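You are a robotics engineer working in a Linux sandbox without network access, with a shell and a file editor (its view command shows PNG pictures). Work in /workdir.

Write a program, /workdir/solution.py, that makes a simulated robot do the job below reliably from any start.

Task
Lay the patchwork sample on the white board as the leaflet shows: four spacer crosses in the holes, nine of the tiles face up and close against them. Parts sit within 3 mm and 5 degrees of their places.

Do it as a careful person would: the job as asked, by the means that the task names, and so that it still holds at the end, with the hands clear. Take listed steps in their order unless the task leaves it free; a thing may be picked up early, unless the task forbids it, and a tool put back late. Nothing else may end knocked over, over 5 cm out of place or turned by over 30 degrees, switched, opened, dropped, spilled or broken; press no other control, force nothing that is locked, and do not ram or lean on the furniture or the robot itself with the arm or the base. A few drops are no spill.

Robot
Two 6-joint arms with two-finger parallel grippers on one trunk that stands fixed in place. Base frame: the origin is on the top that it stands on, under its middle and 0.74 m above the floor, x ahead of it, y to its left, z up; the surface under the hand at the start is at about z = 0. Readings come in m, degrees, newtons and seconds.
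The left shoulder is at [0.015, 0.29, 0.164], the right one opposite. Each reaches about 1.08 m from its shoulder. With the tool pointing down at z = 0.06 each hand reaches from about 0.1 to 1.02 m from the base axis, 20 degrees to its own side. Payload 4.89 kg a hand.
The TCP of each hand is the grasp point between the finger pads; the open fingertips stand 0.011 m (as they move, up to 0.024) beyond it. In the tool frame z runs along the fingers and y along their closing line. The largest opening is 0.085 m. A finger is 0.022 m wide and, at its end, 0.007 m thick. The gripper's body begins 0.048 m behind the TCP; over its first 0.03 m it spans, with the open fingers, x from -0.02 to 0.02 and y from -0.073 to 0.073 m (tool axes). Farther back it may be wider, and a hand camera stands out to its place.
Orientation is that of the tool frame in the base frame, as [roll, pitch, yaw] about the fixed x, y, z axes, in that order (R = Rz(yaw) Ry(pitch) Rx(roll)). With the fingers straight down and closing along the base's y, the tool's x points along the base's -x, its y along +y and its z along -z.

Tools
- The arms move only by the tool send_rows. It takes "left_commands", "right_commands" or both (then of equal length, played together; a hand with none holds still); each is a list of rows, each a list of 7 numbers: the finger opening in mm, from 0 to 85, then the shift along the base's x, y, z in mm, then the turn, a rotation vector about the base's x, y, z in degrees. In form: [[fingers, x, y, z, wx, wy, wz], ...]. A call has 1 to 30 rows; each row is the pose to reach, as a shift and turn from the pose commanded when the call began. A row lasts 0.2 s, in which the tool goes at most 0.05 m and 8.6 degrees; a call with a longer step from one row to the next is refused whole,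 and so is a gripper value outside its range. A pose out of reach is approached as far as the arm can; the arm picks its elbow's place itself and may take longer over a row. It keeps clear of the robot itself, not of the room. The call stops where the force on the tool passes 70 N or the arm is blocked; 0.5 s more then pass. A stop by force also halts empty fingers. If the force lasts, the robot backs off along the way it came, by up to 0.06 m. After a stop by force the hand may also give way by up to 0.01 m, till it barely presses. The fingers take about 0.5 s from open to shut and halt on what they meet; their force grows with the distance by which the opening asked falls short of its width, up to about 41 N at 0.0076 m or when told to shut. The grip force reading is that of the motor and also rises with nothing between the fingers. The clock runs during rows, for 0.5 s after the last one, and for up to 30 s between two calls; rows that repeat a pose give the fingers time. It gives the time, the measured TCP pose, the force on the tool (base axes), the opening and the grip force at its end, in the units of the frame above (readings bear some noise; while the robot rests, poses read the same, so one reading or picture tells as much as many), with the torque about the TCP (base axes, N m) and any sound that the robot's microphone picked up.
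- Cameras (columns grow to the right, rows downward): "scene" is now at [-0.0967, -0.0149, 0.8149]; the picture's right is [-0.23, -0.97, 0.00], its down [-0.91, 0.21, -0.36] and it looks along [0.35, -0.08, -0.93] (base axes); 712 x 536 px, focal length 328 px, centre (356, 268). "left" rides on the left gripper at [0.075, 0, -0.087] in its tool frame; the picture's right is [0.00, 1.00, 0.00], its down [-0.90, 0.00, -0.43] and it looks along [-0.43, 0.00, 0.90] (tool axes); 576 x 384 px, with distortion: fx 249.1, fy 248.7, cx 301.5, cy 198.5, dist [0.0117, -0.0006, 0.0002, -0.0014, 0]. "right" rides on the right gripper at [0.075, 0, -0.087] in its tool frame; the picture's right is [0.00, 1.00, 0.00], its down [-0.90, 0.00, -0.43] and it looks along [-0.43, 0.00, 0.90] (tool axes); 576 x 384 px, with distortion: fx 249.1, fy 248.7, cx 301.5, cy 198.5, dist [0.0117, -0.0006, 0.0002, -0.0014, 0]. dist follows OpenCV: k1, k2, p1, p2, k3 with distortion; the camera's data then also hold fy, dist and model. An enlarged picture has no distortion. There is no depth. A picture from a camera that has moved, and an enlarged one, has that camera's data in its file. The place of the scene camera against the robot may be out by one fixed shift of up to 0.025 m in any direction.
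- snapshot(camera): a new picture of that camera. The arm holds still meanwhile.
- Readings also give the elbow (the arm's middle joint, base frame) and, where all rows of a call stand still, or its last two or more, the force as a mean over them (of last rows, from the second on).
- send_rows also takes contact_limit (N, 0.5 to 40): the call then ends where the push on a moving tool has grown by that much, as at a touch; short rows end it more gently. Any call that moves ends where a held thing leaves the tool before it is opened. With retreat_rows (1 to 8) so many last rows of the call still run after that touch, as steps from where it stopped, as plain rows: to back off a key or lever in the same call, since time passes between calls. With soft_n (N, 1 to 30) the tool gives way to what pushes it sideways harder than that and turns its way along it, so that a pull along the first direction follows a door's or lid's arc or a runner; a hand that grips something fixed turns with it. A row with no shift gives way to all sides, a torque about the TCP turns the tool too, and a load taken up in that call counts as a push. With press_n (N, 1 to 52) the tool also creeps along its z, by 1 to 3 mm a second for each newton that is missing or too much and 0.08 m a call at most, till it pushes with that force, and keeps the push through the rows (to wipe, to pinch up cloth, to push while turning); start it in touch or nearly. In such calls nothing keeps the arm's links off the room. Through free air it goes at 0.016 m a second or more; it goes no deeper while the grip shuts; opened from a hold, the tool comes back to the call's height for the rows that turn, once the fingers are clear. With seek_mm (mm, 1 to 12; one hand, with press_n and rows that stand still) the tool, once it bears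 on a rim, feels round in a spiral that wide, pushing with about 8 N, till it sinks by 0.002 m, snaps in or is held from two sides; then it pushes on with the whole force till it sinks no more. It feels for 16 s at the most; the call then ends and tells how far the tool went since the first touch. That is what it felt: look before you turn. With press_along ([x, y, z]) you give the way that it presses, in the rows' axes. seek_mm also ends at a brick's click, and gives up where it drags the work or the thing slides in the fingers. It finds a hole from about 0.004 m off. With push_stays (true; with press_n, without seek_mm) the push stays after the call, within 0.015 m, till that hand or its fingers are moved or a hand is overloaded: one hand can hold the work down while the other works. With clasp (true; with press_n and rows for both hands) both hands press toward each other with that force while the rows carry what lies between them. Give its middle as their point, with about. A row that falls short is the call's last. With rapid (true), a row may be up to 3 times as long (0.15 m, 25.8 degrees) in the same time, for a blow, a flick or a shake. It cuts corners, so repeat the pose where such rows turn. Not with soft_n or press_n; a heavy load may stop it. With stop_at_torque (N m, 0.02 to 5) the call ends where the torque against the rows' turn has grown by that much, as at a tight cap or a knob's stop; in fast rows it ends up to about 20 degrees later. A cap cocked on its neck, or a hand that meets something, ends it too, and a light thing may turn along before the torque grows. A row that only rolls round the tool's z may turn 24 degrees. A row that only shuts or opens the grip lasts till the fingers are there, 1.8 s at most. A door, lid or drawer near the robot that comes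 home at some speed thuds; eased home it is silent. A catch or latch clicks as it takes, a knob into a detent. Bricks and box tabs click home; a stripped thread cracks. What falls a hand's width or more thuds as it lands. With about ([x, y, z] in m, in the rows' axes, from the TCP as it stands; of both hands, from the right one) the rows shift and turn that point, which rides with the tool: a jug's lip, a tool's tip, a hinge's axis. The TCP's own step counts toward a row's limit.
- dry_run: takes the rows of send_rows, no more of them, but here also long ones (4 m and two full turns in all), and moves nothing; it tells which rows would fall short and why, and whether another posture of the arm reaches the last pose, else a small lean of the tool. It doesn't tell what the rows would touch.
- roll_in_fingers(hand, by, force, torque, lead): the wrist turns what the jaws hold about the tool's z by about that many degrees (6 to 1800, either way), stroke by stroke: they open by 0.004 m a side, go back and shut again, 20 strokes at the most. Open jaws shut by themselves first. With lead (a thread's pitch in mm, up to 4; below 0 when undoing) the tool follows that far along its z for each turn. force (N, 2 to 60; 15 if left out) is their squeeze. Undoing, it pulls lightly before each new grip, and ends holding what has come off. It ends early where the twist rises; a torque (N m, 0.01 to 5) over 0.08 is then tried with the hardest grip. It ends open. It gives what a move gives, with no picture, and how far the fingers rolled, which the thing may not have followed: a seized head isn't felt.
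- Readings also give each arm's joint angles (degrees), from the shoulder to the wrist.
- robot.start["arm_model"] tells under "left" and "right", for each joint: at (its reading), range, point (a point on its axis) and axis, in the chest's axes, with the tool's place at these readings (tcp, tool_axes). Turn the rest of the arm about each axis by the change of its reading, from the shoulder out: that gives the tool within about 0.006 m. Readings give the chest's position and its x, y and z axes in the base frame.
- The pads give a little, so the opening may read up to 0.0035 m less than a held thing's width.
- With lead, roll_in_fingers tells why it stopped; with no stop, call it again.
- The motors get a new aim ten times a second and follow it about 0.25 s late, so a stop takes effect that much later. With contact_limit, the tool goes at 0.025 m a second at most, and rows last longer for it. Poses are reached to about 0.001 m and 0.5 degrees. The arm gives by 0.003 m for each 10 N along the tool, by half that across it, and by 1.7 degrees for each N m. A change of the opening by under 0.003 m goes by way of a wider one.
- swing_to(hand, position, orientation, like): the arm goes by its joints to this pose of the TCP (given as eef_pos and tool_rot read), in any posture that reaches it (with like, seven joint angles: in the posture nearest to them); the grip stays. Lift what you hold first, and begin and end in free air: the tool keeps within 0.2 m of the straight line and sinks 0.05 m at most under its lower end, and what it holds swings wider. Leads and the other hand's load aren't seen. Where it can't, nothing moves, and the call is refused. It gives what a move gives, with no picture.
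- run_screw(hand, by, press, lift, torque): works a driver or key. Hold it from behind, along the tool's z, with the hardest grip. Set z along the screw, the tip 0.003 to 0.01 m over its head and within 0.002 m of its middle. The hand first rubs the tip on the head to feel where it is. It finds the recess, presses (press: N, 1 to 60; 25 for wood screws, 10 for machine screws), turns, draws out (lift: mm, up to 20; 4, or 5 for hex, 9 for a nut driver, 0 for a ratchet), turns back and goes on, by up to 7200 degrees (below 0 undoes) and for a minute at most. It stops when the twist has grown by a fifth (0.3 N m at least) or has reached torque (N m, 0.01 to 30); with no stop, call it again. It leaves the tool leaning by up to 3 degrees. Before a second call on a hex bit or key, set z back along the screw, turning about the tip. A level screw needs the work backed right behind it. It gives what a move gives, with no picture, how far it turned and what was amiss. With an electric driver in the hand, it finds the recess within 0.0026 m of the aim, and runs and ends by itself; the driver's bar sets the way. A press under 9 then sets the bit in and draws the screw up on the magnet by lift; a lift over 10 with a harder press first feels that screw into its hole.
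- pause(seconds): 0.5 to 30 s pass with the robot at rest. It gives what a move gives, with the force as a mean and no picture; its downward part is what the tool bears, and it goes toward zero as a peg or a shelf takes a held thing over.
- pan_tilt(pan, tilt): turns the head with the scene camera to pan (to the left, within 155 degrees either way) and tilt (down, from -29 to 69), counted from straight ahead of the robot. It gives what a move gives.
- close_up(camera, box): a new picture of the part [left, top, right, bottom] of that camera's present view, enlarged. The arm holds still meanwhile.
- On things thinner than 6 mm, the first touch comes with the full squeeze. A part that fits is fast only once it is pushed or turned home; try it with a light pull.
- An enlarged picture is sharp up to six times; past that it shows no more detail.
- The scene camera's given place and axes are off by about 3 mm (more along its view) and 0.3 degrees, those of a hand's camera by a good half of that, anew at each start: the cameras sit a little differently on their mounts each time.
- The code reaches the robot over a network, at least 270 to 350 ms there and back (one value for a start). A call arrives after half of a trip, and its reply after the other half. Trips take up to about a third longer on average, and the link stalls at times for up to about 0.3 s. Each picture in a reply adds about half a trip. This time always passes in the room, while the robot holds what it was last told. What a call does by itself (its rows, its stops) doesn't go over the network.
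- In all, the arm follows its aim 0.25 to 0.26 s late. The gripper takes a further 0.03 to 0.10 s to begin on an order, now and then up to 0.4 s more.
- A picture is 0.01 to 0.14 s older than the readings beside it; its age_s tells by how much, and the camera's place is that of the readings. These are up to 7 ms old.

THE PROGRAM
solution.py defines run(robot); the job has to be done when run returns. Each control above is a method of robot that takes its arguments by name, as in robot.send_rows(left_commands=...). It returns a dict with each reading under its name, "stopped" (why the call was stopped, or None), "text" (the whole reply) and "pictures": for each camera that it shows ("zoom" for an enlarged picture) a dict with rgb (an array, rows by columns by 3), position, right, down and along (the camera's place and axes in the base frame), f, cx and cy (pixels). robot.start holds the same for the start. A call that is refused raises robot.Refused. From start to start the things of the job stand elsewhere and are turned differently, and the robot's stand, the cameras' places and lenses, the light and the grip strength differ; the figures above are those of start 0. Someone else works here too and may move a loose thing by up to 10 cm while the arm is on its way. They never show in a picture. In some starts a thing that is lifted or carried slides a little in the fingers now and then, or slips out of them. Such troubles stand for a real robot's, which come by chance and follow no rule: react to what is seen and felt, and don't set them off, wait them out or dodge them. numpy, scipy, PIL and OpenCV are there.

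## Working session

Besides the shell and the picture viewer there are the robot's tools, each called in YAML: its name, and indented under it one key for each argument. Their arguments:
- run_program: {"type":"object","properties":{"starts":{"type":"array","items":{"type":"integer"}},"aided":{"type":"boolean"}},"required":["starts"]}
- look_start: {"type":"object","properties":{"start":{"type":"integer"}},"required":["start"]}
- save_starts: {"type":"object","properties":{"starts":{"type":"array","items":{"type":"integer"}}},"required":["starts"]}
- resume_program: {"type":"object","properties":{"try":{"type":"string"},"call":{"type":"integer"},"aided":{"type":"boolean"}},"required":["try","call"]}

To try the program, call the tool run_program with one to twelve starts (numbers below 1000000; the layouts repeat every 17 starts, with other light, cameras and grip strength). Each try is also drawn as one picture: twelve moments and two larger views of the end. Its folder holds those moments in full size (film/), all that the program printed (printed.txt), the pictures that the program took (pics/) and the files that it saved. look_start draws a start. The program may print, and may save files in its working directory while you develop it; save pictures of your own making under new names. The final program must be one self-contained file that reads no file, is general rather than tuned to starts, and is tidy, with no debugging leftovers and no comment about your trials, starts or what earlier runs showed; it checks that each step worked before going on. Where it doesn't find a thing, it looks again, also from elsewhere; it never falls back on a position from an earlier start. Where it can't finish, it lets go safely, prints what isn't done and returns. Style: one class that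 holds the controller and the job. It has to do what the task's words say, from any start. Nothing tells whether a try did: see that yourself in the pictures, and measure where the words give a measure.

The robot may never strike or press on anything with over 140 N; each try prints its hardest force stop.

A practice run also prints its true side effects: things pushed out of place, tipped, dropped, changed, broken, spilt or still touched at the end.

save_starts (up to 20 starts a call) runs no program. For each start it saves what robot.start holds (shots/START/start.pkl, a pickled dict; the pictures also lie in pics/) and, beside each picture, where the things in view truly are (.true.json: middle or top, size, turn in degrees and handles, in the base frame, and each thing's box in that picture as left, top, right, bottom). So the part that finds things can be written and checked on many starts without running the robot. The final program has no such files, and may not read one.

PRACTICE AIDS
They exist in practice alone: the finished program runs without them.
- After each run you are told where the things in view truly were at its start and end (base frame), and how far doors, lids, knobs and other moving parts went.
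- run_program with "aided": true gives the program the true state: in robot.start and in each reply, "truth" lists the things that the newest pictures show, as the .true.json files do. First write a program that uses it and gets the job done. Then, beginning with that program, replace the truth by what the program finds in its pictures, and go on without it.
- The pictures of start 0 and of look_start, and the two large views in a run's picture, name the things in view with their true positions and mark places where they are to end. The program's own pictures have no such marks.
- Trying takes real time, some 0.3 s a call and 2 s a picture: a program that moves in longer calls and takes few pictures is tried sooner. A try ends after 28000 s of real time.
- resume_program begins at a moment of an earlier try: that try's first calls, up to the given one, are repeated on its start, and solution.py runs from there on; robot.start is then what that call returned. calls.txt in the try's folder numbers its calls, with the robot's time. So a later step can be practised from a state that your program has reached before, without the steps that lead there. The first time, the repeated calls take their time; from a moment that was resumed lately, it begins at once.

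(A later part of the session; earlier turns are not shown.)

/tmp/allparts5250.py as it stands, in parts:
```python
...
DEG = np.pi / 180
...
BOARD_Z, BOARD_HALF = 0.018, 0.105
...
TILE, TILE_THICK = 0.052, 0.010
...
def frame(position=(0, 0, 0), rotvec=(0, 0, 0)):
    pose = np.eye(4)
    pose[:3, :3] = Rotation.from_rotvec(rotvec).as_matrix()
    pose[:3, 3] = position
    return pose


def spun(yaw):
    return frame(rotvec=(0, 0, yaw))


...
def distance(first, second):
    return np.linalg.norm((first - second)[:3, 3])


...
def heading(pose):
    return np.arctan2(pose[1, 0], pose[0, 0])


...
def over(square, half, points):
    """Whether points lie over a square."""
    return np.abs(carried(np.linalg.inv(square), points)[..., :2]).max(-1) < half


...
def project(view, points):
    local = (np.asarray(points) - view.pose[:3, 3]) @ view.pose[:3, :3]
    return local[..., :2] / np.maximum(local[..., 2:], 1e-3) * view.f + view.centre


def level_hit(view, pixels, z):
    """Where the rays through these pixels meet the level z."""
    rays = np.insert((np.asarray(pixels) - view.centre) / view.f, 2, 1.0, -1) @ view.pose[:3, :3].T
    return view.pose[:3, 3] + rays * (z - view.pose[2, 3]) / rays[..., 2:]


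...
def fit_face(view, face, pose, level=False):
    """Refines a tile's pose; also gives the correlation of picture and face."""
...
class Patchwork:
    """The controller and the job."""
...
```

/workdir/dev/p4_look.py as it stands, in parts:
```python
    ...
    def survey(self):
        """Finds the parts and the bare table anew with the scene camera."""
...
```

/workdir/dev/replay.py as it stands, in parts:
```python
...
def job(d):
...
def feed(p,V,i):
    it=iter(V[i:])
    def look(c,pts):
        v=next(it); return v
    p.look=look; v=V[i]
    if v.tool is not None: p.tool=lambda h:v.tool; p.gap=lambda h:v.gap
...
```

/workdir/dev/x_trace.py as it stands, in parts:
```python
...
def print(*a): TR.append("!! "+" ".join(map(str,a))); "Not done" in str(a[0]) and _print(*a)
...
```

```bash
cd /workdir; cat dev/p2_vision.py
```

```text
# ---------------------------------------------------------------- pictures
# A view holds rgb, f, centre and the camera's pose, whose axes are right, down and along.

def camera_pose(picture):
    axes = np.array([picture["right"], picture["down"], picture["along"]]).T
    return frame(picture["position"], Rotation.from_matrix(axes).as_rotvec())


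def project(view, points):
    local = (np.asarray(points) - view.pose[:3, 3]) @ view.pose[:3, :3]
    return local[..., :2] / np.maximum(local[..., 2:], 1e-3) * view.f + view.centre


def level_hit(view, pixels, z):
    """Where the rays through these pixels meet the level z."""
    rays = np.insert((np.asarray(pixels) - view.centre) / view.f, 2, 1.0, -1) @ view.pose[:3, :3].T
    return view.pose[:3, 3] + rays * (z - view.pose[2, 3]) / rays[..., 2:]


def inside(view, pixels):
    return ((pixels > 1) & (pixels < np.array(view.rgb.shape[1::-1]) - 2)).all(-1)


def sample(view, image, points):
    """The image under a table of points; NaN outside the picture."""
    return cv2.remap(image, project(view, points).astype(np.float32), None, cv2.INTER_LINEAR,
                     borderValue=(np.nan,) * 3)


def pixel_size(view, place):
    return np.linalg.norm(place - view.pose[:3, 3]) / view.f


def smoothed(view, image, place, width):
    """The image blurred over a width that is measured at a place in the room."""
    return cv2.GaussianBlur(image, (0, 0), max(width / pixel_size(view, place), 0.5))


def lattice(half_x, half_y, step):
    """A table of points round the origin: x grows by row, y by column."""
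    x, y = (np.arange(-round(half / step), round(half / step) + 1) * step for half in (half_x, half_y))
    return np.dstack(np.broadcast_arrays(x[:, None], y, 0.0))


TABLE = lattice(0.37, 0.62, 0.002) + (0.25, 0, 0)
# Levels of redness: the table is less red than GREEN, the board than PALE, and all but a cross than ORANGE.
GREEN, PALE, ORANGE = -0.15, 0.2, 0.43
# How a held part may have slid between the pads, in the tool's axes.
SLIDES = np.array([frame((x / 1000, 0, z / 1000), (0, turn * DEG, 0))
                   for x in range(-10, 11, 2) for z in range(-4, 11, 2) for turn in range(-24, 25, 6)])


def redness(rgb):
    return np.log((rgb[..., 0] + 4) / (rgb[..., 1] + 4))


# ---------------------------------------------------------------- board and signs
# An outline is a list of rectangles: middle, half sizes, and the width of the
# contrasting band along the edge, which is negative where the inside is the darker side.

HOLE_OUTLINE = [(0, 0, HOLE / 2, HOLE / 2, -0.003)]
BOARD_OUTLINE = [(0, 0, BOARD_HALF, BOARD_HALF, 0.02)] + [
    (a * PITCH / 2, b * PITCH / 2, HOLE / 2, HOLE / 2, -0.003) for a, b in CORNERS]
LEAFLET_OUTLINE = [(LEAFLET[1] / 2, 0, LEAFLET[1] / 2, LEAFLET[0] / 2, 0.008)]
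LEAFLET_PRINT = lattice(LEAFLET[1] / 2 - 0.02, LEAFLET[0] / 2, 0.01) + (LEAFLET[1] / 2, 0, 0)
CARD_OUTLINE = [(CARD[1] / 2, 0, CARD[1] / 2, CARD[0] / 2, 0.007)] + [
    (CARD_MIDDLE + a * CARD_PITCH, b * CARD_PITCH, CARD_CELL / 2, CARD_CELL / 2, -0.0018) for a, b in SLOTS]


def edge_points(outline, band, spacing):
    """Pairs of points across the edges: those on the bright side, and those on the dark side."""
    bright, dark = [], []
    for *middle, half_x, half_y, widest in outline:
        inward = np.clip(widest, -band, band)
        for normal in np.array(EDGES):
            depth, length = (half_x, half_y) if normal[0] else (half_y, half_x)
            count = int(np.clip(2 * length / spacing, 2, 24))
            edge = middle + normal * depth + np.outer(np.linspace(-0.8, 0.8, count) * length, normal[::-1])
            bright.append(edge - normal * inward)
            dark.append(edge + normal * inward)
    return [np.insert(np.vstack(points), 2, 0.0, 1) for points in (bright, dark)]


def fit_outline(view, outline, poses, bands, freedom):
    """The pose that best fits an outline, searched from coarse to fine, and its contrast.

    freedom scales the trial shifts and turns (base axes) with the width of the band.
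    """
    random = np.random.default_rng(0)
    for band in np.geomspace(*bands, 14):
        red = smoothed(view, view.rgb[..., 0], poses[:, :3, 3].mean(0), band / 3)
        pairs = edge_points(outline, band, 4 * band)
        scores = []
        for part in np.array_split(poses, 1 + len(poses) // 4000):
            bright, dark = (sample(view, red, carried(part, points)) for points in pairs)
            scores.append((np.sqrt(np.fmax(bright - dark, 0) + 9) - 3).mean(1))
        scores = np.concatenate(scores)
        best = poses[np.argsort(-scores)[:25]]
        poses = np.repeat(best, 40, 0)
        trials = random.normal(size=(len(poses), 6)) * freedom * band / 3
        trials[::40] = 0
        poses[:, :3, 3] += trials[:, :3]
        poses[:, :3, :3] = Rotation.from_rotvec(trials[:, 3:]).as_matrix() @ poses[:, :3, :3]
    return best[0], scores.max()


def pose_grid(xs, ys, z, yaws, lean=0.0):
    turns = np.array([spun(yaw) @ frame(rotvec=(0, -lean, 0)) for yaw in yaws])
    poses = np.tile(turns, (len(xs), len(ys), 1, 1, 1))
    poses[..., 0, 3], poses[..., 1, 3], poses[..., 2, 3] = xs[:, None, None], ys[:, None], z
    return poses.reshape(-1, 4, 4)


def find_board(view, middle, reach):
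    poses = pose_grid(middle[0] + np.arange(-reach, reach, 0.008), middle[1] + np.arange(-reach, reach, 0.008),
                      BOARD_Z, np.arange(-40, 41, 5) * DEG)
    return fit_outline(view, BOARD_OUTLINE, poses, (0.012, 0.0008), [1, 1, 3, 0, 0, 8])


def find_sign(view, outline):
    poses = pose_grid(np.arange(0.35, 0.68, 0.006), np.arange(-0.55, 0.55, 0.006), 0.01,
                      np.arange(-36, 37, 4) * DEG, np.pi / 2 - SIGN_LEAN)
    return fit_outline(view, outline, poses, (0.007, 0.002), [1, 1, 0.5, 0, 0, 8])


def find_holes(view, board, reach):
    """The pixels of the four holes of a board that lies within reach of the given pose."""
    span = np.arange(-reach, reach, 0.002)
    poses = pose_grid(board[0, 3] + span, board[1, 3] + span, BOARD_Z, [heading(board)])
    board = fit_outline(view, BOARD_OUTLINE[1:], poses, (0.003, 0.0005), [1, 1, 4, 0, 0, 15])[0]
    fits = [fit_outline(view, HOLE_OUTLINE, hole_pose(board, corner)[None], (0.0008, 0.0002), [1, 1, 0, 0, 0, 0])
            for corner in CORNERS]
    return project(view, [pose[:3, 3] for pose, _ in fits])


def fit_mounts(mounts, board, sightings):
    """The cameras' mounts and the board's pose that explain sightings of the holes, and the error left."""
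    def solution(x):
        changes = dict(zip(HANDS, x[3:].reshape(2, 2, 3)))
        return {hand: mounts[hand] @ frame(*changes[hand]) for hand in HANDS}, moved(board @ spun(x[2]), (*x[:2], 0))

    def errors(x):
        cameras, place = solution(x)
        holes = np.array([hole_pose(place, corner)[:3, 3] for corner in CORNERS])
        offsets = [level_hit(SimpleNamespace(pose=tool @ cameras[hand], f=view.f, centre=view.centre), pixels, BOARD_Z)
                   - holes for hand, tool, view, pixels in sightings]
        return np.r_[np.ravel(offsets), x[3:] * 0.02] * 1000

    fit = least_squares(errors, np.zeros(15), loss="soft_l1", f_scale=0.15, x_scale=0.001)
    return *solution(fit.x), np.percentile(np.abs(fit.fun), 90) / 1000


# ---------------------------------------------------------------- tiles

FACE_STEP = 0.00025
FACE = lattice(TILE / 2, TILE / 2, FACE_STEP)
TILE_CORNERS = SIGNS * (TILE, TILE, TILE_THICK) / 2 - UP * TILE_THICK / 2
TILE_POINTS = np.vstack([FACE[::8, ::8].reshape(-1, 3), TILE_CORNERS])
TILE_LEANS = [spun(yaw * DEG) @ frame(rotvec=(0, tilt * DEG, 0)) for tilt in (18, 32, 45) for yaw in range(0, 360, 30)]


def texture(patch, width):
    """The pattern in a patch of a face, free of brightness and soft shadows; width is in samples."""
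    patch = np.nan_to_num(patch, nan=np.nanmean(patch) if np.isfinite(patch).any() else 0.0)
    detail = cv2.GaussianBlur(patch, (0, 0), width) - cv2.GaussianBlur(patch, (0, 0), 12)
    return detail / (detail.std() + 0.1)


def match_faces(view, faces, middle, reach, tilt=np.eye(4)):
    """For each face, the pose at this tilt and within reach of middle at which the picture is most like it."""
    step = 5 * FACE_STEP
    grey = smoothed(view, view.rgb.mean(2), middle, 0.6 * step)
    small = {slot: cv2.GaussianBlur(face, (0, 0), 3)[9:-9:5, 9:-9:5].copy() for slot, face in faces.items()}
    points = lattice(reach + TILE / 2, reach + TILE / 2, step)
    grain = np.random.default_rng(0).normal(0, 3, points.shape[:2]).astype(np.float32)
    sight = middle - view.pose[:3, 3]
    flatten = np.eye(3) - np.outer(sight, UP) / sight[2]
    best = {slot: (-1.0, None) for slot in faces}
    for yaw in np.arange(0, 180, 5) * DEG:
        turned = tilt @ spun(yaw)
        places = middle + points @ (flatten @ turned[:3, :3]).T
        plan = np.nan_to_num(sample(view, grey, places)) + grain
        for slot, face in small.items():
            _, score, _, (column, row) = cv2.minMaxLoc(cv2.matchTemplate(plan, face, cv2.TM_CCOEFF_NORMED))
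            if score > best[slot][0]:
                best[slot] = score, moved(turned, places[row + len(face) // 2, column + len(face) // 2])
    return best


def fit_face(view, face, pose, level=False):
    """Refines a tile's pose; also gives the correlation of picture and face."""
    points, face = FACE[4:-4:2, 4:-4:2], cv2.GaussianBlur(face, (0, 0), 1)[4:-4:2, 4:-4:2]
    grey = smoothed(view, view.rgb.mean(2), pose[:3, 3], FACE_STEP)
    steps = np.diag([0.0002, 0.0002, 0.0005, 0.01, 0.01, 0.01])[[0, 1, 5] if level else slice(None)]

    def seen(change, width):
        return texture(sample(view, grey, carried(pose @ frame(change[:3], change[3:]), points)), width).ravel()

    for width in (3.5, 3.5, 3.5, 3.5, 2, 2, 2, 1, 1, 1):
        wanted, now = texture(face, width).ravel(), seen(np.zeros(6), width)
        slopes = np.array([seen(step, width) - seen(-step, width) for step in steps]) / 2
        weighted = slopes / (1 + 2 * (wanted - now) ** 2)
        change = np.linalg.solve(weighted @ slopes.T + 0.1 * np.eye(len(steps)), weighted @ (wanted - now)) @ steps
        pose = pose @ frame(change[:3], change[3:])
    return pose, np.mean(wanted * seen(np.zeros(6), 1))


def likeliest(view, face, poses):
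    """The one of these poses at which the picture is most like a face."""
    coarse = np.s_[8:-8:6, 8:-8:6]
    grey = smoothed(view, view.rgb.mean(2), poses[0, :3, 3], 3 * FACE_STEP)
    patches = np.nan_to_num(sample(view, grey, carried(poses, FACE[coarse].reshape(-1, 3))))
    wanted = cv2.GaussianBlur(face, (0, 0), 3)[coarse].ravel()
    return poses[np.argmax(patches @ (wanted - wanted.mean()) / (patches.std(1) + 1))]


def new_tile(slot, pose):
    return SimpleNamespace(name=f"{NAMES[slot]} tile", slot=slot, pose=pose, points=TILE_POINTS,
                           corners=TILE_CORNERS, grasps=tile_grasps, slacks=(0.012, 0.006))


def underside(part, pose):
    return carried(pose, part.points)[:, 2].min()


def tile_grasps(tile):
    """The holds on two sides of a tile, with the fingertips just off the ground."""
    styles = [(0, 0), (10, 0), (20, 0), (30, 0), (40, 0), (0, 0.016), (15, 0.012), (30, 0.012), (45, 0.011)]
    styles += [(-lean, -back) for lean, back in styles[1:]]
    for turned, (lean, back) in itertools.product(quarter_turns(tile), styles):
        tips = (-back, 0, 0.003 + FINGER_HALF * abs(np.sin(lean * DEG)) - TILE_THICK)
        yield Grasp(pinch(turned, tips, 0, lean * DEG, TILE), TILE, abs(lean) / 10 + abs(back) * 200, True)


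# ---------------------------------------------------------------- crosses

CROSS_EDGES = np.concatenate([CROSS_SECTIONS, CROSS_SECTIONS[1:, :, (1, 0, 2)]])[:, :, None] * SIGNS[1::2]
CROSS_CORNERS = CROSS_EDGES.reshape(5, 12, 3)
CROSS_POINTS = np.linspace(CROSS_EDGES[:, :2], CROSS_EDGES[:, 1:], 4).reshape(-1, 3)
CROSS_MIDDLE = UP * CROSS_TOP / 2
HANDLE = np.array([[(x * 0.005, y * 0.005, z) for x, y in EDGES + [MIDDLE]] for z in (0.022, 0.027, 0.032)])


def lying(tilt, roll):
    """A cross that lies on its arms and its handle, with its middle over the origin."""
    pose = frame(rotvec=(0, tilt, 0)) @ spun(roll)
    return moved(pose, -carried(pose, CROSS_MIDDLE) * (1, 1, 0) - UP * carried(pose, CROSS_CORNERS)[..., 2].min())


# The ways a cross comes to rest: on the table, in a hole, on a tile, on the board or the stand.
LYING = [lying(101.3 * DEG, 45 * DEG), lying(104.7 * DEG, 0)]
LEVELS = (0, TILE_THICK, BOARD_Z, BOARD_Z + TILE_THICK)
UPRIGHT = [frame(UP * z) for z in (0, BOARD_Z - PEG, BOARD_Z)] + [frame(UP * z) @ lying(np.pi, 0) for z in LEVELS]
CROSS_RESTS = ([spun(yaw * DEG) @ pose for pose in UPRIGHT for yaw in range(0, 90, 10)]
               + [frame(UP * z, UP * yaw * DEG) @ pose for z in LEVELS for pose in LYING for yaw in range(0, 360, 15)])
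# A cross may also lean against something.
CROSS_LEANS = [frame(UP * z, UP * yaw * DEG) @ lying(tilt * DEG, roll * DEG) for z in (0, BOARD_Z)
               for tilt in (25, 50, 75, 100, 125, 150) for roll in (0, 22, 45, 68) for yaw in range(0, 360, 15)]


def apart(first, second):
    """The distance between the middles of two crosses."""
    return np.linalg.norm(carried(first, CROSS_MIDDLE) - carried(second, CROSS_MIDDLE))


def hull_distance(corners, pixels):
    """How far pixels lie outside the convex hull of the corners; negative inside."""
    hull = corners[cv2.convexHull(corners.astype(np.float32), returnPoints=False)[:, 0]]
    edges = np.roll(hull, -1, 0) - hull
    normals = edges[:, ::-1] * (1, -1) / np.linalg.norm(edges, axis=1)[:, None]
    return (pixels @ normals.T - (hull * normals).sum(1)).max(1)


def orange_outlines(view, level=ORANGE):
    """The outlines of the orange patches that are large enough to be crosses."""
    red = cv2.resize(redness(cv2.GaussianBlur(view.rgb, (0, 0), 0.7)), None, fx=2, fy=2)
    outlines = []
    for contour in cv2.findContours((red > level).astype(np.uint8), cv2.RETR_EXTERNAL, cv2.CHAIN_APPROX_NONE)[0]:
        pixels = contour[:, 0] / 2 - 0.25
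        scale = pixel_size(view, level_hit(view, pixels.mean(0), BOARD_Z))
        if cv2.contourArea(contour) * (scale / 2) ** 2 > 0.00008:
            count = max(160, int(len(pixels) * scale / 2 / 0.0006))
            outlines.append(pixels[np.linspace(0, len(pixels) - 1, count).astype(int)])
    return outlines


def outline_errors(view, pixels, cross):
    """How far the pixels lie outside a cross. The peg of one that stands in a hole does not show."""
    in_hole = cross[2, 2] > 0.95 and abs(cross[2, 3] + PEG - BOARD_Z) < 0.003
    shown = project(view, carried(cross, CROSS_CORNERS[int(in_hole):]))
    distances = [hull_distance(corners, pixels) for corners in shown]
    return np.min(distances, 0) * pixel_size(view, carried(cross, CROSS_MIDDLE))


def mean_error(errors):
    """Outline far outside a cross may belong to its neighbour, and so counts little."""
    return np.where(errors > 0, np.arcsinh(errors / 0.0003) * 0.0003, -errors).mean()


def fit_cross(view, pixels, cross, axes, freedom):
    """Fits a cross to its outline by shifts and turns of about the size of freedom, in the given axes."""
    pivot = moved(axes, carried(cross, CROSS_MIDDLE) - axes[:3, 3])
    held = np.linalg.inv(pivot) @ cross

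    def posed(x):
        return pivot @ frame(*(x[:6] * freedom).reshape(2, 3)) @ held

    def misses(x):
        return outline_errors(view, pixels, posed(x)) - x[6] * 0.0003

    best = least_squares(lambda x: np.r_[np.arcsinh(misses(x) / 0.0002) / 2, x], np.zeros(7), max_nfev=25).x
    return posed(best), mean_error(misses(best)) + abs(best[6]) * 0.00005


def find_cross(view, pixels, rests, freedom, doubt, guesses=()):
    """The resting cross that best explains an outline, and the mean error; doubt weighs against unlikely poses."""
    middles, guesses = [(pixels.min(0) + pixels.max(0)) / 2], list(guesses)
    reach = max(pixels - middles[0], key=np.linalg.norm)
    crosses = np.linalg.norm(reach) * pixel_size(view, level_hit(view, middles[0], BOARD_Z)) / 0.018
    if crosses > 1.25:
        middles += [middles[0] + side * reach * (1 - 1 / crosses) for side in (-1, 1)]
    for cross, middle in itertools.product(rests, middles):
        centre = carried(cross, CROSS_MIDDLE)
        cross = moved(cross, level_hit(view, middle, centre[2]) - centre)
        corners = project(view, carried(cross, CROSS_CORNERS)).reshape(-1, 2)
        ends = level_hit(view, [middle, (corners.min(0) + corners.max(0)) / 2], centre[2])
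        guesses.append(moved(cross, ends[0] - ends[1]))
    guesses.sort(key=lambda cross: mean_error(outline_errors(view, pixels, cross)) + doubt(cross))
    fits = [fit_cross(view, pixels, cross, np.eye(4), freedom) for cross in guesses[:14]]
    return min(fits, key=lambda fit: fit[1] + doubt(fit[0]))


def set_down(view, cross):
    """A cross moved along the line of sight onto the nearest of the levels that can bear it."""
    middle = carried(cross, CROSS_MIDDLE)
    drop = min(np.array(LEVELS) - carried(cross, CROSS_POINTS)[:, 2].min(), key=abs)
    return moved(cross, level_hit(view, project(view, middle), middle[2] + drop) - middle)


def new_cross(pose):
    return SimpleNamespace(name="cross", slot=None, pose=pose, points=CROSS_POINTS,
                           corners=CROSS_CORNERS[:, ::11].reshape(-1, 3), grasps=cross_grasps,
                           slacks=(0.020, 0.012, 0.006))


def cross_grasps(cross):
    """The holds on a cross: by its handle or, only to take it to a free place, by its arms or its ends."""
    if cross[2, 2] > 0.3:
        for turned, lean, above in itertools.product(quarter_turns(cross), np.arange(-45, 46, 15), (0.002, 0.006)):
            tips = UP * (ARMS_TOP + above + FINGER_HALF * abs(np.sin(lean * DEG)))
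            yield Grasp(pinch(turned, tips, np.pi / 4, lean * DEG, 0.012), 0.012, abs(lean) / 10, True)
    if cross[2, 2] > 0.95:
        return
    corners = carried(cross, CROSS_CORNERS)
    x, y = cross[:2, 2] if cross[2, 2] > -0.99 else cross[:2, 0] + cross[:2, 1]
    along = frame((*cross[:2, 3], corners[..., 2].min())) @ spun(np.arctan2(y, x))
    if abs(cross[2, 2]) < 0.3:
        for yaw, lean in np.array([(0, 54), (0, 42), (0, 30), (0, 15), (0, 0), (180, 0)]) * DEG:
            tips = (0.0191 + FINGER_HALF * np.cos(lean), 0, 0.0015 + FINGER_HALF * np.sin(lean))
            yield Grasp(pinch(along, tips, yaw, -lean, 0.012), 0.012, 2 - 2 * lean, True)
    for quarter, turned in enumerate(quarter_turns(along)):
        local = carried(np.linalg.inv(turned), corners)
        arms, across, width = local[(1, 3), :8].mean((0, 1)), local[..., 1], np.ptp(local[..., 1])
        for lean, aside in itertools.product(np.arange(-30, 31, 15) * DEG, (0, -0.005, 0.005)):
            high = max(0.0015, arms[2] - 0.012) + FINGER_HALF * abs(np.sin(lean))
            tips = (arms[0] + aside + (arms[2] - high) * np.tan(lean), across.min() + width / 2, high)
            cost = 1 + 2 * (quarter % 2) + 6 * abs(lean) + 200 * abs(aside)
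            yield Grasp(pinch(turned, tips, 0, lean, width), width, cost, False)
```

```bash
cd /workdir; cat dev/p1_arm.py dev/p3_motion.py; cat dev/replay.py dev/x_log.py dev/x_trace.py dev/x_drop.py dev/ed.py
```

```text
# ---------------------------------------------------------------- arm model
# Joint sets are rows of six angles. The left arm is the mirror image of the right one.

def partner_of(hand):
    return HANDS[1 - HANDS.index(hand)]


def mirror(shoulder):
    return np.array([1.0, -np.sign(shoulder[1]), 1.0])


def arm_axes(joints):
    """Unit vectors of the right arm: sideways, upper arm, forearm, wrist link, tool x, tool z."""
    pan, lift, elbow, pitch, swing, roll = (joints[:, k, None] for k in range(6))
    ahead = np.hstack([np.cos(pan), np.sin(pan), 0 * pan])
    side = np.cross(UP, ahead)
    upper, fore, link = (ahead * np.sin(a) + UP * np.cos(a)
                         for a in (lift, lift + elbow, lift + elbow - pitch + np.pi / 2))
    z = side * np.cos(swing) + np.cross(side, link) * np.sin(swing)
    x = -link * np.cos(roll) - np.cross(z, link) * np.sin(roll)
    return side, upper, fore, link, x, z


def tool_poses(shoulder, joints):
    side, upper, fore, link, x, z = (a * mirror(shoulder) for a in arm_axes(joints))
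    poses = np.tile(np.eye(4), (len(joints), 1, 1))
    poses[:, :3, 0], poses[:, :3, 1], poses[:, :3, 2] = x, np.cross(z, x), z
    poses[:, :3, 3] = (shoulder + UPPER_ARM * upper + FOREARM * fore + WRIST_OFFSET * side
                       + WRIST_LINK * link + TOOL_LENGTH * z)
    return poses


def joints_for(shoulder, poses):
    """The elbow-up joint sets that give these tool poses; NaN where there is none."""
    flip = mirror(shoulder)
    x, z = poses[:, :3, 0] * flip, poses[:, :3, 2] * flip
    wrist = (poses[:, :3, 3] - shoulder) * flip - TOOL_LENGTH * z
    with np.errstate(invalid="ignore", divide="ignore"):
        pan = (np.arctan2(wrist[:, 1], wrist[:, 0])
               - np.arcsin(WRIST_OFFSET / np.hypot(wrist[:, 0], wrist[:, 1])))
        ahead = np.c_[np.cos(pan), np.sin(pan), 0 * pan]
        side = np.cross(UP, ahead)
        swing = np.arccos((z * side).sum(1))
        link = np.cross(z, side) / np.sin(swing)[:, None]
        wrist = wrist - WRIST_LINK * link
        out, high = (wrist * ahead).sum(1), wrist[:, 2]
        elbow = np.arccos((out ** 2 + high ** 2 - UPPER_ARM ** 2 - FOREARM ** 2)
                          / (2 * UPPER_ARM * FOREARM))
        lift = np.arctan2(out, high) - np.arctan2(FOREARM * np.sin(elbow),
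                                                  UPPER_ARM + FOREARM * np.cos(elbow))
        pitch = lift + elbow + np.pi / 2 - np.arctan2((link * ahead).sum(1), link[:, 2])
        roll = np.arctan2(-(x * np.cross(z, link)).sum(1), -(x * link).sum(1))
        pitch = wrapped(pitch - 104 * DEG) + 104 * DEG
    return np.c_[pan, lift, elbow, pitch, swing, roll]


def balls(start, end, radius, count):
    """A rod as a row of balls (x, y, z, radius), for each pair of start and end."""
    share = np.linspace(0, 1, count)[:, None]
    middles = np.asarray(start)[..., None, :] * (1 - share) + np.asarray(end)[..., None, :] * share
    return np.concatenate([middles, np.full(middles.shape[:-1] + (1,), radius)], -1)


def hand_balls(gap):
    """The gripper and its camera in the tool frame; the last six balls are the fingers."""
    tip = fingertip(gap)
    parts = [balls((0, 0, -0.080), (0, 0, -0.160), 0.040, 4),
             balls((-0.042, 0, -0.092), (-0.042, 0, -0.114), 0.022, 2),
             balls((0.050, 0, -0.110), (0.080, 0, -0.100), 0.023, 2)]
    parts += [balls((0, y * (gap / 2 + 0.016), tip - 0.052), (0, y * 0.052, -0.085), 0.020, 3) for y in (-1, 1)]
    parts += [balls((0, y, tip - 0.011), (0, y, tip - 0.033), 0.011, 3) for y in (-gap / 2 - 0.005, gap / 2 + 0.005)]
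    return np.vstack(parts)


def finger_boxes(gap):
    """Middles and half sizes of the fingers' thin ends and thicker shafts, in the tool frame."""
    tip = fingertip(gap)
    return np.array([[(0, side * (gap + thick) / 2, tip - back), (FINGER_HALF, thick / 2, length / 2)]
                     for side in (-1, 1) for thick, back, length in ((0.007, 0.004, 0.008), (0.013, 0.028, 0.04))])


def clearance(tool, gap, points, support):
    """How far the hand stays from the table and these points; the fingers may come close to the support."""
    points = points[np.linalg.norm(points - tool[:3, 3], axis=1) < 0.19]
    local = np.vstack([carried(np.linalg.inv(tool), points), (1, 1, 1)])
    body = hand_balls(gap)[:-6]
    rooms = [room_between(body, np.insert(local, 3, 0.003, 1)), lowest(tool, body) - 0.006]
    local = local[np.append(points[:, 2] > support + 0.003, True)]
    for middle, half in finger_boxes(gap):
        outside = np.abs(local - middle) - half
        rooms += [(np.linalg.norm(np.maximum(outside, 0), axis=1) + np.minimum(outside.max(1), 0)).min(),
                  3 * (carried(tool, middle + SIGNS * half)[:, 2].min() - support)]
    return min(rooms)


def lowest(tools, local):
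    """The height of the lowest point of balls in the tool frame."""
    return (carried(tools, local[:, :3])[..., 2] - local[:, 3]).min(-1)


def lifted(tool, support):
    """The pose over this one at which the hand and what it took from the support pass over everything."""
    return moved(tool, UP * (CARRY - min(support, lowest(tool, hand_balls(TILE)[:-6]))))


def arm_balls(shoulder, joints, local):
    """Balls that fill the arm: from foot to elbow, the forearm, and the wrist with those of the tool frame."""
    side, upper, fore, link, x, z = (a * mirror(shoulder) for a in arm_axes(joints))
    top = shoulder + 0 * side
    elbow = shoulder + UPPER_ARM * upper
    wrist1 = elbow + FOREARM * fore
    wrist2 = wrist1 + WRIST_OFFSET * side
    wrist3 = wrist2 + WRIST_LINK * link
    trunk = [balls(top - 0.16 * UP, top - 0.14 * UP, 0.076, 2),
             balls(top - 0.10 * UP, top + 0.02 * UP, 0.061, 4),
             balls(top + 0.04 * side, top + 0.158 * side, 0.061, 4),
             balls(top + 0.138 * side + 0.04 * upper, elbow + 0.138 * side, 0.052, 10),
             balls(elbow + 0.02 * side, elbow + 0.147 * side, 0.057, 4)]
    forearm = balls(elbow + 0.007 * side + 0.04 * fore, wrist1 + 0.007 * side, 0.040, 10)
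    middles = (wrist3 + TOOL_LENGTH * z)[:, None] + local[:, :3] @ np.stack([x, np.cross(z, x), z], 1)
    hand = [balls(wrist1 - 0.013 * side, wrist2, 0.041, 4),
            balls(wrist2 - 0.01 * link, wrist3 + 0.01 * link, 0.041, 4),
            balls(wrist3 - 0.02 * z, wrist3 + 0.06 * z, 0.041, 3),
            np.dstack([middles, np.broadcast_to(local[:, 3], middles.shape[:2])])]
    return np.concatenate(trunk, 1), forearm, np.concatenate(hand, 1)


MAST = np.vstack([balls((0, 0, 0.0), (0, 0, 0.025), 0.056, 2),
                  balls((0, 0, 0.05), (0, 0, 0.07), 0.042, 2),
                  balls((0.045, 0, 0.098), (-0.11, 0, 0.098), 0.032, 8),
                  balls((0, 0, 0.12), (-0.12, 0, 0.75), 0.022, 28),
                  balls((-0.12, 0, 0.78), (-0.12, 0, 0.86), 0.085, 2)])


def room_between(first, second):
    """The least distance between two sets of balls, for each pose."""
    a, b = first[..., :3], second[..., :3]
    squared = ((a * a).sum(-1)[..., :, None] + (b * b).sum(-1)[..., None, :]
               - 2 * a @ np.swapaxes(b, -1, -2))
    return (np.sqrt(np.abs(squared)) - first[..., :, None, 3] - second[..., None, :, 3]).min((-1, -2))


def room_to_sign(body, pose, size):
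    """The least distance from balls to a leaning sign and the stand behind it."""
    local = carried(np.linalg.inv(pose), body[..., :3])
    outside = np.stack([local[..., 0] - size[1], np.abs(local[..., 1]) - size[0] / 2, local[..., 2]], -1)
    return (np.linalg.norm(np.maximum(outside, 0), axis=-1) - body[..., 3]).min(-1)


def straight_joints(shoulder, start, goal, count):
    """Joint sets that take the TCP along a line while the last joint turns evenly."""
    ends = tool_poses(shoulder, np.array([start, goal]))
    share = np.linspace(0, 1, count)[:, None]
    poses = np.tile(ends[0], (count, 1, 1))
    poses[:, :3, 2:] += share[..., None] * (ends[1] - ends[0])[:3, 2:]
    poses[:, :3, 2] /= np.linalg.norm(poses[:, :3, 2], axis=1)[:, None]
    joints = joints_for(shoulder, poses)
    joints[:, 5] = start[5] + share[:, 0] * (goal[5] - start[5])
    return joints


def spaced(poses, step, turn):
    """Poses out of a dense path, at most a step and a turn apart."""
    turns = Rotation.from_matrix(poses[:, :3, :3])
    sizes = np.maximum(np.linalg.norm(np.diff(poses[:, :3, 3], axis=0), axis=1) / step,
                       (turns[1:] * turns[:-1].inv()).magnitude() / turn)
    chosen, run = [], 0.0
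    for pose, size in zip(poses[:-1], sizes):
        if run + size > 1:
            chosen.append(pose)
            run = 0.0
        run += size
    return chosen + [poses[-1]]



# ---------------------------------------------------------------- the job

class Trouble(Exception):
    """A step did not work; the message tells what was seen or felt."""


class Patchwork:
    """The controller and the job."""

    def __init__(self, robot):
        self.robot = robot
        self.state = dict(robot.start)
        chest = np.array(self.state["chest position"])
        self.shoulder = {hand: chest + robot.start["arm_model"][hand]["point"][0] for hand in HANDS}
        self.aim = {hand: self.tool(hand) for hand in HANDS}
        self.opening = {hand: WIDE for hand in HANDS}
        self.mount = {hand: np.linalg.inv(self.tool(hand)) @ camera_pose(robot.start["pictures"][hand])
                      for hand in HANDS}
        self.gains = {camera: np.ones(3) for camera in (*HANDS, "scene")}
        self.scene_camera = None
        self.board = None
        self.signs = []  # the leaflet and the card: pose and size
        self.faces = {}  # the pattern that belongs in each slot
        self.tiles = {}  # where the tile for each slot was last seen
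        self.crosses = []
        self.bare = None  # where on TABLE nothing stands but known parts
        self.held = None  # the hand that holds a part, the part, the grasp, and the tool's pose in the part's frame
        self.trying, self.tried = [], []  # hand and tool pose, of the present move and of those that led to trouble

    # ------------------------------------------------------------ moving

    def tool(self, hand):
        turn = Rotation.from_euler("xyz", self.state[hand + "_tool_rot"], degrees=True)
        return frame(self.state[hand + "_eef_pos"], turn.as_rotvec())

    def joints(self, hand):
        return np.delete(self.state[hand + "_joint angles"], 2) * DEG

    def gap(self, hand):
        return self.state[hand + "_finger_gap"]

    def rows(self, hand, poses):
        aim = self.aim[hand]
        rows = [np.r_[self.opening[hand] * 1000, (pose - aim)[:3, 3] * 1000, turn_between(aim, pose) / DEG]
                for pose in poses]
        return {hand + "_commands": np.round(rows, 3).tolist()}

    def send(self, hand, poses, **options):
        """Plays the poses as rows; tells whether the last one was reached."""
        reply = self.robot.send_rows(**self.rows(hand, poses), **options)
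        self.state.update(reply)
        tool = self.tool(hand)
        reached = (not reply["stopped"] and "press_n" not in options
                   and distance(tool, poses[-1]) < 0.005 and angle(tool, poses[-1]) < 2 * DEG)
        self.aim[hand] = poses[-1] if reached else tool
        return reached

    def follow(self, hand, poses, step, **options):
        """Follows a dense path that begins at the present aim."""
        poses = spaced(np.array(poses), step, 7 * DEG)
        for first in range(0, len(poses), 20):
            part = poses[first:first + 20]
            reached = self.send(hand, part + part[-1:], **options)
            if not (reached or self.state["stopped"]) and distance(self.tool(hand), part[-1]) < 0.02:
                reached = self.send(hand, [blend(self.tool(hand), part[-1], share) for share in (0.5, 1, 1)], **options)
            if not reached:
                return False
        return True

    def line(self, hand, goal, step=0.02, **options):
        start = self.aim[hand]
        count = 2 + int(4 * max(distance(start, goal) / step, angle(start, goal) / (7 * DEG)))
        return self.follow(hand, [blend(start, goal, share) for share in np.linspace(0, 1, count)], step, **options)

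    def load(self, hand):
        """Balls in the tool frame that fill the hand and the corners of what it holds."""
        local = hand_balls(self.opening[hand])
        if self.held and self.held.hand == hand:
            corners = carried(np.linalg.inv(self.held.grip), self.held.part.corners)
            local = np.vstack([local, np.insert(corners, 3, 0.002, 1)])
        return local

    def room(self, hand, joints, partner=None):
        """For each joint set, by how much the arm has more room than it needs."""
        other = partner_of(hand)
        partner = self.joints(other) if partner is None else partner
        trunk, forearm, wrist = arm_balls(self.shoulder[hand], joints, self.load(hand))
        moving = np.concatenate([trunk[:, 6:], forearm, wrist], 1)
        standing = np.concatenate(arm_balls(self.shoulder[other], partner[None], hand_balls(WIDE)), 1)
        rooms = [room_between(trunk, wrist) - 0.037,
                 room_between(forearm, wrist[:, 11:]) - 0.020,
                 room_between(moving, MAST) - 0.010,
                 room_between(moving, standing) - 0.034,
                 0.68 - (np.abs(moving[..., 1]) + moving[..., 3]).max(1),
                 np.minimum(joints - JOINT_LOW, JOINT_HIGH - joints).min(1)]
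        rooms += [room_to_sign(moving, pose, size) - 0.012 for pose, size in self.signs]
        return np.nan_to_num(np.min(rooms, 0), nan=-1.0)

    def route(self, hand, goal):
        """A free path of tool poses to a joint set: straight if possible, else by way of one stop."""
        shoulder, start, load = self.shoulder[hand], self.joints(hand), self.load(hand)
        ends = np.array([start, goal])
        tools = tool_poses(shoulder, ends)
        needed = min(0.0, self.room(hand, ends).min()) - 0.003
        floor = min(lowest(tools, load).min(), 0.1)

        def leg(first, last):
            for joints in (straight_joints(shoulder, first, last, 300), np.linspace(first, last, 300)):
                if self.room(hand, joints[::8]).min() > needed and np.abs(np.diff(joints, axis=0)).max() < 2 * DEG:
                    poses = tool_poses(shoulder, joints)
                    sag = np.maximum(floor - lowest(poses, load), 0)
                    if sag.max() < 0.03:
                        poses[:, 2, 3] += sag
                        return list(poses)
            return []

        path = leg(start, goal)
        if path:
            return path
        places = np.array(list(itertools.product((0.2, 0.28, 0.36), np.arange(-0.42, 0.43, 0.07),
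                                                 (0.10, 0.16, 0.25, 0.35, 0.45))))
        places = places[np.argsort(np.linalg.norm(places[:, None] - tools[:, :3, 3], axis=2).sum(1))]
        stops = joints_for(shoulder, np.array([tool_down(place, 0) for place in places]))
        stops = np.array([np.r_[stop[:5], roll] for stop in stops for roll in (ends[:, 5].mean(), *ends[:, 5])])
        for stop in stops[self.room(hand, stops) > 0]:
            there = leg(start, stop)
            onward = there and leg(stop, goal)
            if onward:
                return there + onward
        raise Trouble(f"the {hand} arm finds no free way")

    def travel(self, hand, goal, step=0.04):
        """Goes to a tool pose or a joint set round whatever stands in the way."""
        if goal.ndim == 2:
            path = self.route(hand, joints_for(self.shoulder[hand], goal[None])[0]) + [goal]
        else:
            path = self.route(hand, goal)
        if not self.follow(hand, path, step):
            raise Trouble(f"the {hand} arm did not get through: {self.state['stopped'] or 'it fell short'}")

    def park(self, hand, posture):
        if np.abs(self.joints(hand) - posture).max() > 3 * DEG:
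            self.travel(hand, posture)

    def make_way(self, hand, posture=REST):
        """Parks the other arm, so that this one can work."""
        other = partner_of(hand)
        if self.tool(other)[2, 3] > 0.45 and np.abs(self.joints(other) - posture).max() > 3 * DEG:
            if self.room(other, np.linspace(self.joints(other), posture, 20)).min() < 0:
                self.park(hand, REST)
        self.park(other, posture)

    def set_opening(self, hand, opening, rows=3):
        if opening != self.opening[hand]:
            steps = np.linspace(self.opening[hand], opening, rows + 1)[1:].tolist() + [opening] * 3
            self.opening[hand] = opening
            commands = [[step * 1000, 0, 0, 0, 0, 0, 0] for step in steps]
            self.state.update(self.robot.send_rows(**{hand + "_commands": commands}))

    def settle(self, hand, goal, shift=0.0006, turn=0.5 * DEG):
        """Comes to a pose precisely. The arm ignores tiny steps, so each trial begins with a hop."""
        for _ in range(8):
            tool = self.tool(hand)
            if distance(tool, goal) < shift and angle(tool, goal) < turn:
                return
            aim = frame(rotvec=0.8 * turn_between(tool, goal)) @ self.aim[hand]
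            aim[:3, 3] = (self.aim[hand] + 0.8 * (goal - tool))[:3, 3]
            hop = moved(aim @ spun(1.5 * DEG * (angle(tool, goal) > turn)), UP * 0.003)
            self.send(hand, [hop, hop, aim, aim, aim])

    def creep(self, hand, direction, force, rows, **options):
        """Creeps on with a limited push; tells how far the tool went."""
        before = self.tool(hand)
        along = np.asarray(direction) / np.linalg.norm(direction)
        self.send(hand, [self.aim[hand]] * rows, press_n=force, press_along=along.tolist(), **options)
        return (self.tool(hand) - before)[:3, 3] @ along
"""Replays logged views through the present perception code."""
from lib import *
import re
def job(d):
    L=load(d+'/log.pkl'); J=L['job']
    st=pickle.load(open(f"/workdir/shots/{int(d.split('start')[-1])%17}/start.pkl",'rb'))
    p=Patchwork(SimpleNamespace(start=st))
    for k in ('board','signs','faces'): setattr(p,k,getattr(J,k))
    p.bare=np.zeros(TABLE.shape[:2],bool); p.park=lambda *a:None
    for v in L['views']:
        v.rgb[(v.rgb[...,2]<40)&(v.rgb[...,1]>200)&(v.rgb[...,0]>200),2]=255
    return p,L['views'],open(d+'/trace.txt').read().splitlines()
def feed(p,V,i):
    it=iter(V[i:])
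    def look(c,pts):
        v=next(it); return v
    p.look=look; v=V[i]
    if v.tool is not None: p.tool=lambda h:v.tool; p.gap=lambda h:v.gap
def tilt(p): return round(float(np.arccos(np.clip(p[2,2],-1,1))/DEG))
def mm(v): return np.round(np.asarray(v)*1000).astype(int).tolist()
def surveys(d):
    p,V,tr=job(d); last=None
    for i,v in enumerate(V):
        if 'survey' in v.by and 'look_round' in v.by:
            feed(p,V,i); t=time.time(); p.survey()
            s=f"tiles {len(p.tiles)} {[(NAME[k],mm(x.pose[:3,3]),tilt(x.pose)) for k,x in p.tiles.items() if tilt(x.pose)>2]} crosses "+' '.join(f"{'S' if p.hole_of(c) else mm(carried(c.pose,CROSS_MIDDLE))+[tilt(c.pose)]}" for c in p.crosses)
            if s!=last: print(d[5:],i,s,f'{time.time()-t:.0f}s',flush=True)
            last=s
if __name__=='__main__':
    for d in sys.argv[1:]: surveys(d)


import pickle, time, traceback
np.set_printoptions(precision=4, suppress=True, linewidth=170)
LOG = []
_look = Patchwork.look
def look(self, camera, points):
    v = _look(self, camera, points)
    LOG.append(dict(camera=camera, rgb=v.rgb.clip(0,255).astype(np.uint8), pose=v.pose.copy(), f=v.f, centre=v.centre, t=self.state['time_s'],
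                    tool=self.tool(camera) if camera in HANDS else None, gap=self.gap(camera) if camera in HANDS else None,
                    by=[f.name for f in traceback.extract_stack()[-5:-1]]))
    return v
Patchwork.look = look
def dump(s, **more):
    keep = {k: v for k, v in vars(s).items() if k not in ('robot', 'state')}
    pickle.dump(dict(views=LOG, job=keep, **more), open('log.pkl', 'wb'))

def mm(v): return np.round(np.asarray(v)*1000,1).tolist()
def rv(a,b): return np.round(turn_between(a,b)/DEG,1).tolist()
def wrap(name, after):
    f=getattr(Patchwork,name)
    def g(self,*a,**k):
        pre=SimpleNamespace(t=time.process_time(),poses=[x.pose.copy() for x in a if hasattr(x,'slot')])
        r=f(self,*a,**k); msg=after(self,r,pre,*a,**k)
        if msg: TR.append(f"{self.state['time_s']:6.1f} #{self.robot.n} {name} {msg}")
        return r
    setattr(Patchwork,name,g)
TR=[]
_print=print
def print(*a): TR.append("!! "+" ".join(map(str,a))); "Not done" in str(a[0]) and _print(*a)
def tilt(p): return round(np.arccos(np.clip(abs(p[2,2]),0,1))/DEG,1)
wrap('calibrate',lambda s,r,p: f"board {mm(s.board[:2,3])} {heading(s.board)/DEG:.2f} gains {[g.round(2).tolist() for g in s.gains.values()]}")
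wrap('survey',lambda s,r,p: f"tiles {len(s.tiles)} crosses {[(mm(carried(c.pose,CROSS_MIDDLE)),tilt(c.pose)) for c in s.crosses]} misfits {[(k,mm(s.misfit(t)[:3]),round(s.misfit(t)[3]/DEG,1)) for k,t in s.tiles.items() if abs(s.misfit(t)[:3]).max()<.03]} cpu {time.process_time()-p.t:.1f}".replace('np.float64',''))
wrap('plan',lambda s,w,p,part: 'NONE' if np.isinf(w.cost) else f"{part.name} at {mm(part.pose[:3,3])} {w.hand} park {w.park[0]/DEG:.0f} lean {tilt(w.grasp.tool)} w {w.grasp.width*1000:.0f} open {w.opening*1000:.0f} free {w.free*1000:.1f} cost {w.cost:.1f} goal {mm(carried(np.linalg.inv(s.board),w.goal[:3,3]))} cpu {time.process_time()-p.t:.1f}")
wrap('see',lambda s,r,p,h,part: f"v{len(LOG)-1} {part.name} {mm(part.pose[:3,3])} tilt {tilt(part.pose)} change {mm((part.pose-p.poses[0])[:3,3])} {rv(p.poses[0],part.pose)}")
_sh=Patchwork.see_held
def see_held(s):
    g=s.held.grip; h=s.held.hand; n=len(LOG)
    try: r=_sh(s)
    finally:
        if len(LOG)>n: LOG[-1]['grip']=g
    TR.append(f"{s.state['time_s']:6.1f} #{s.robot.n} held v{len(LOG)-1} {mm((np.linalg.inv(r)-np.linalg.inv(g))[:3,3])} {rv(np.linalg.inv(g),np.linalg.inv(r))} gap {s.gap(h)} F {s.state.get(h+'_mean force')}")
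    return r
Patchwork.see_held=see_held
wrap('settle',lambda s,r,p,h,goal,*a: f"{mm((s.tool(h)-goal)[:3,3])} {rv(goal,s.tool(h))}")
wrap("creep",lambda s,r,p,h,d,f,n,**k: (f>3 or k) and f"F{f} n{n} {k or ''} went {r*1000:.1f} at {mm(s.tool(h)[:3,3])} force {s.state.get(h+'_mean force')} {s.state['stopped'] or ''}")
wrap('lower',lambda s,r,p,goal,ft: f"{r} off {mm((s.tool(s.held.hand)@np.linalg.inv(s.held.grip)-goal)[:3,3])} {rv(goal,s.tool(s.held.hand)@np.linalg.inv(s.held.grip))}")
wrap('push',lambda s,r,p,part,axis: f"{part.name} axis {axis} -> {mm(s.misfit(part)[:3])} {s.misfit(part)[3]/DEG:.1f}")
wrap('send',lambda s,r,p,h,poses,**k: None if r or 'press_n' in k else f"NOT REACHED {h} {k} {s.state['stopped']} off {mm((s.tool(h)-poses[-1])[:3,3])} {rv(poses[-1],s.tool(h))} force {s.state[h+'_wrist_force']}")
class Counting:
    def __init__(s,r): s.r=r; s.n=0; s.start=r.start; s.Refused=r.Refused
    def __getattr__(s,k):
        def f(**a):
            s.n+=1; r=getattr(s.r,k)(**a)
            for l in r.get('text','').splitlines():
                if any(w in l.lower() for w in ('sound','thud','heard','click','crack')): TR.append(f'   #{s.n} TEXT {l}')
            return r
        return f
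def run(robot):
    s=Patchwork(Counting(robot))
    try: s.work()
    except Exception: print(traceback.format_exc())
    open('trace.txt','w').write('\n'.join(TR)+'\n')
    for p in (*s.tiles.values(),*s.crosses): p.grasps=None
    s.held=None
    dump(s)
import copy
_survey=Patchwork.survey
def survey(s):
    _survey(s)
    if not FIRST:
        d=copy.deepcopy({k:v for k,v in vars(s).items() if k not in('robot','state')})
        for p in (*d['tiles'].values(),*d['crosses']): p.grasps=None
        FIRST.append(d); pickle.dump(d,open('first.pkl','wb'))
FIRST=[]; Patchwork.survey=survey

RNG=np.random.default_rng()
COUNT=[None]; P_DROP=0.25
_rise=Patchwork.rise
def rise(s,hand,*a):
    _rise(s,hand,*a)
    COUNT[0]=int(RNG.integers(0,3)) if s.held and RNG.random()<P_DROP else None
Patchwork.rise=rise
_send=Patchwork.send
def send(s,hand,poses,**k):
    if s.held and COUNT[0] is not None:
        COUNT[0]-=1
        if COUNT[0]<0:
            COUNT[0]=None
            _send(s,hand,poses[:int(RNG.integers(1,len(poses)+1))],**k)
            g=s.opening[hand]*1000; w=s.gap(hand)*1000+5
            at=s.tool(hand)@np.linalg.inv(s.held.grip)
            s.state.update(s.robot.send_rows(**{hand+'_commands':[[w,0,0,0,0,0,0]]*5+[[g,0,0,0,0,0,0]]*4}))
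            print(f"INJECTED drop of {s.held.part.name} at {mm(carried(np.linalg.inv(s.board),at[:3,3]))}")
            s.state['stopped']='dropped'
            return False
    return _send(s,hand,poses,**k)
Patchwork.send=send
def sub(f,a,b):
    s=open(f).read(); assert s.count(a)==1,(f,a,s.count(a)); open(f,'w').write(s.replace(a,b))
def between(f,a,b,new):
    s=open(f).read(); i=s.index(a); j=s.index(b,i) if b else len(s); open(f,'w').write(s[:i]+new+s[j:])
H,A,V,M,K,J,T=['/workdir/dev/'+n+'.py' for n in 'p0_head p1_arm p2_vision p3_motion p4_look p5_job x_trace'.split()]
```

```bash
cd /workdir; cat > /tmp/t1.py <<'EOF'
import sys; sys.path.insert(0,'/workdir/dev')
from replay import *
def spy(self, view, slot, guess):
    tile, score = fit_face(view, self.faces[slot], guess)
    z = TILE_THICK + BOARD_Z * over(self.board, BOARD_HALF, tile[:3, 3])
    level = frame(level_hit(view, project(view, tile[:3, 3]), z)) @ spun(heading(tile))
    lt, ls = fit_face(view, self.faces[slot], level, level=True)
    if score>0.62 or ls>0.62:
        REC.append((round((tile[2,3]-z)*1000,1), round(np.arccos(tile[2,2])/DEG,1), round(float(score),3), round(float(ls),3), slot, z, round(distance(tile,view.pose),2)))
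    return orig(self, view, slot, guess)
orig=Patchwork.tile_at; Patchwork.tile_at=spy
for d in sys.argv[1:]:
    p,V,tr=job(d); n=0
    for i,v in enumerate(V):
        if 'survey' in v.by and 'look_round' in v.by:
            n+=1
            if n>4: break
            REC=[]; p.tiles={}; feed(p,V,i); p.survey()
            print(d[5:],i,' '.join(f"[{r[0]} {r[1]} {r[2]} {r[3]}]" for r in REC),flush=True)
EOF
OMP_NUM_THREADS=1 timeout 570 python3 /tmp/t1.py runs/016_start39 runs/016_start42 runs/016_start34 runs/016_start35 runs/016_start36 2>&1 | tail -30
```

```text
016_start39 17 [-0.6 0.2 0.957 0.957] [-3.2 0.3 0.66 0.659] [0.6 0.2 0.991 0.991] [1.0 0.4 0.964 0.963] [1.5 0.2 0.984 0.983] [0.4 0.3 0.973 0.973] [1.1 0.3 0.959 0.959] [0.3 0.3 0.956 0.956] [1.9 0.5 0.968 0.968]
016_start39 85 [-1.6 0.2 0.887 0.887] [-0.1 0.2 0.969 0.969] [0.0 0.1 0.951 0.951] [-1.0 0.3 0.973 0.973] [0.4 0.1 0.963 0.963] [0.6 0.3 0.977 0.977] [-5.4 0.6 0.931 0.934] [-15.6 2.9 0.969 0.974] [-0.6 0.3 0.957 0.957]
016_start39 93 [-1.6 0.2 0.886 0.887] [-0.2 0.2 0.969 0.969] [0.1 0.1 0.951 0.951] [-0.9 0.3 0.973 0.973] [0.2 0.1 0.963 0.963] [0.6 0.3 0.977 0.977] [-5.3 0.6 0.932 0.935] [-16.0 3.0 0.969 0.974] [-0.8 0.3 0.957 0.957]
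016_start39 101 [-1.1 0.2 0.886 0.887] [-0.1 0.2 0.969 0.969] [0.1 0.1 0.951 0.951] [-1.0 0.3 0.973 0.973] [0.1 0.1 0.963 0.963] [0.4 0.3 0.977 0.977] [-4.7 0.5 0.932 0.934] [-16.1 3.1 0.969 0.974] [-0.7 0.3 0.957 0.957]
```

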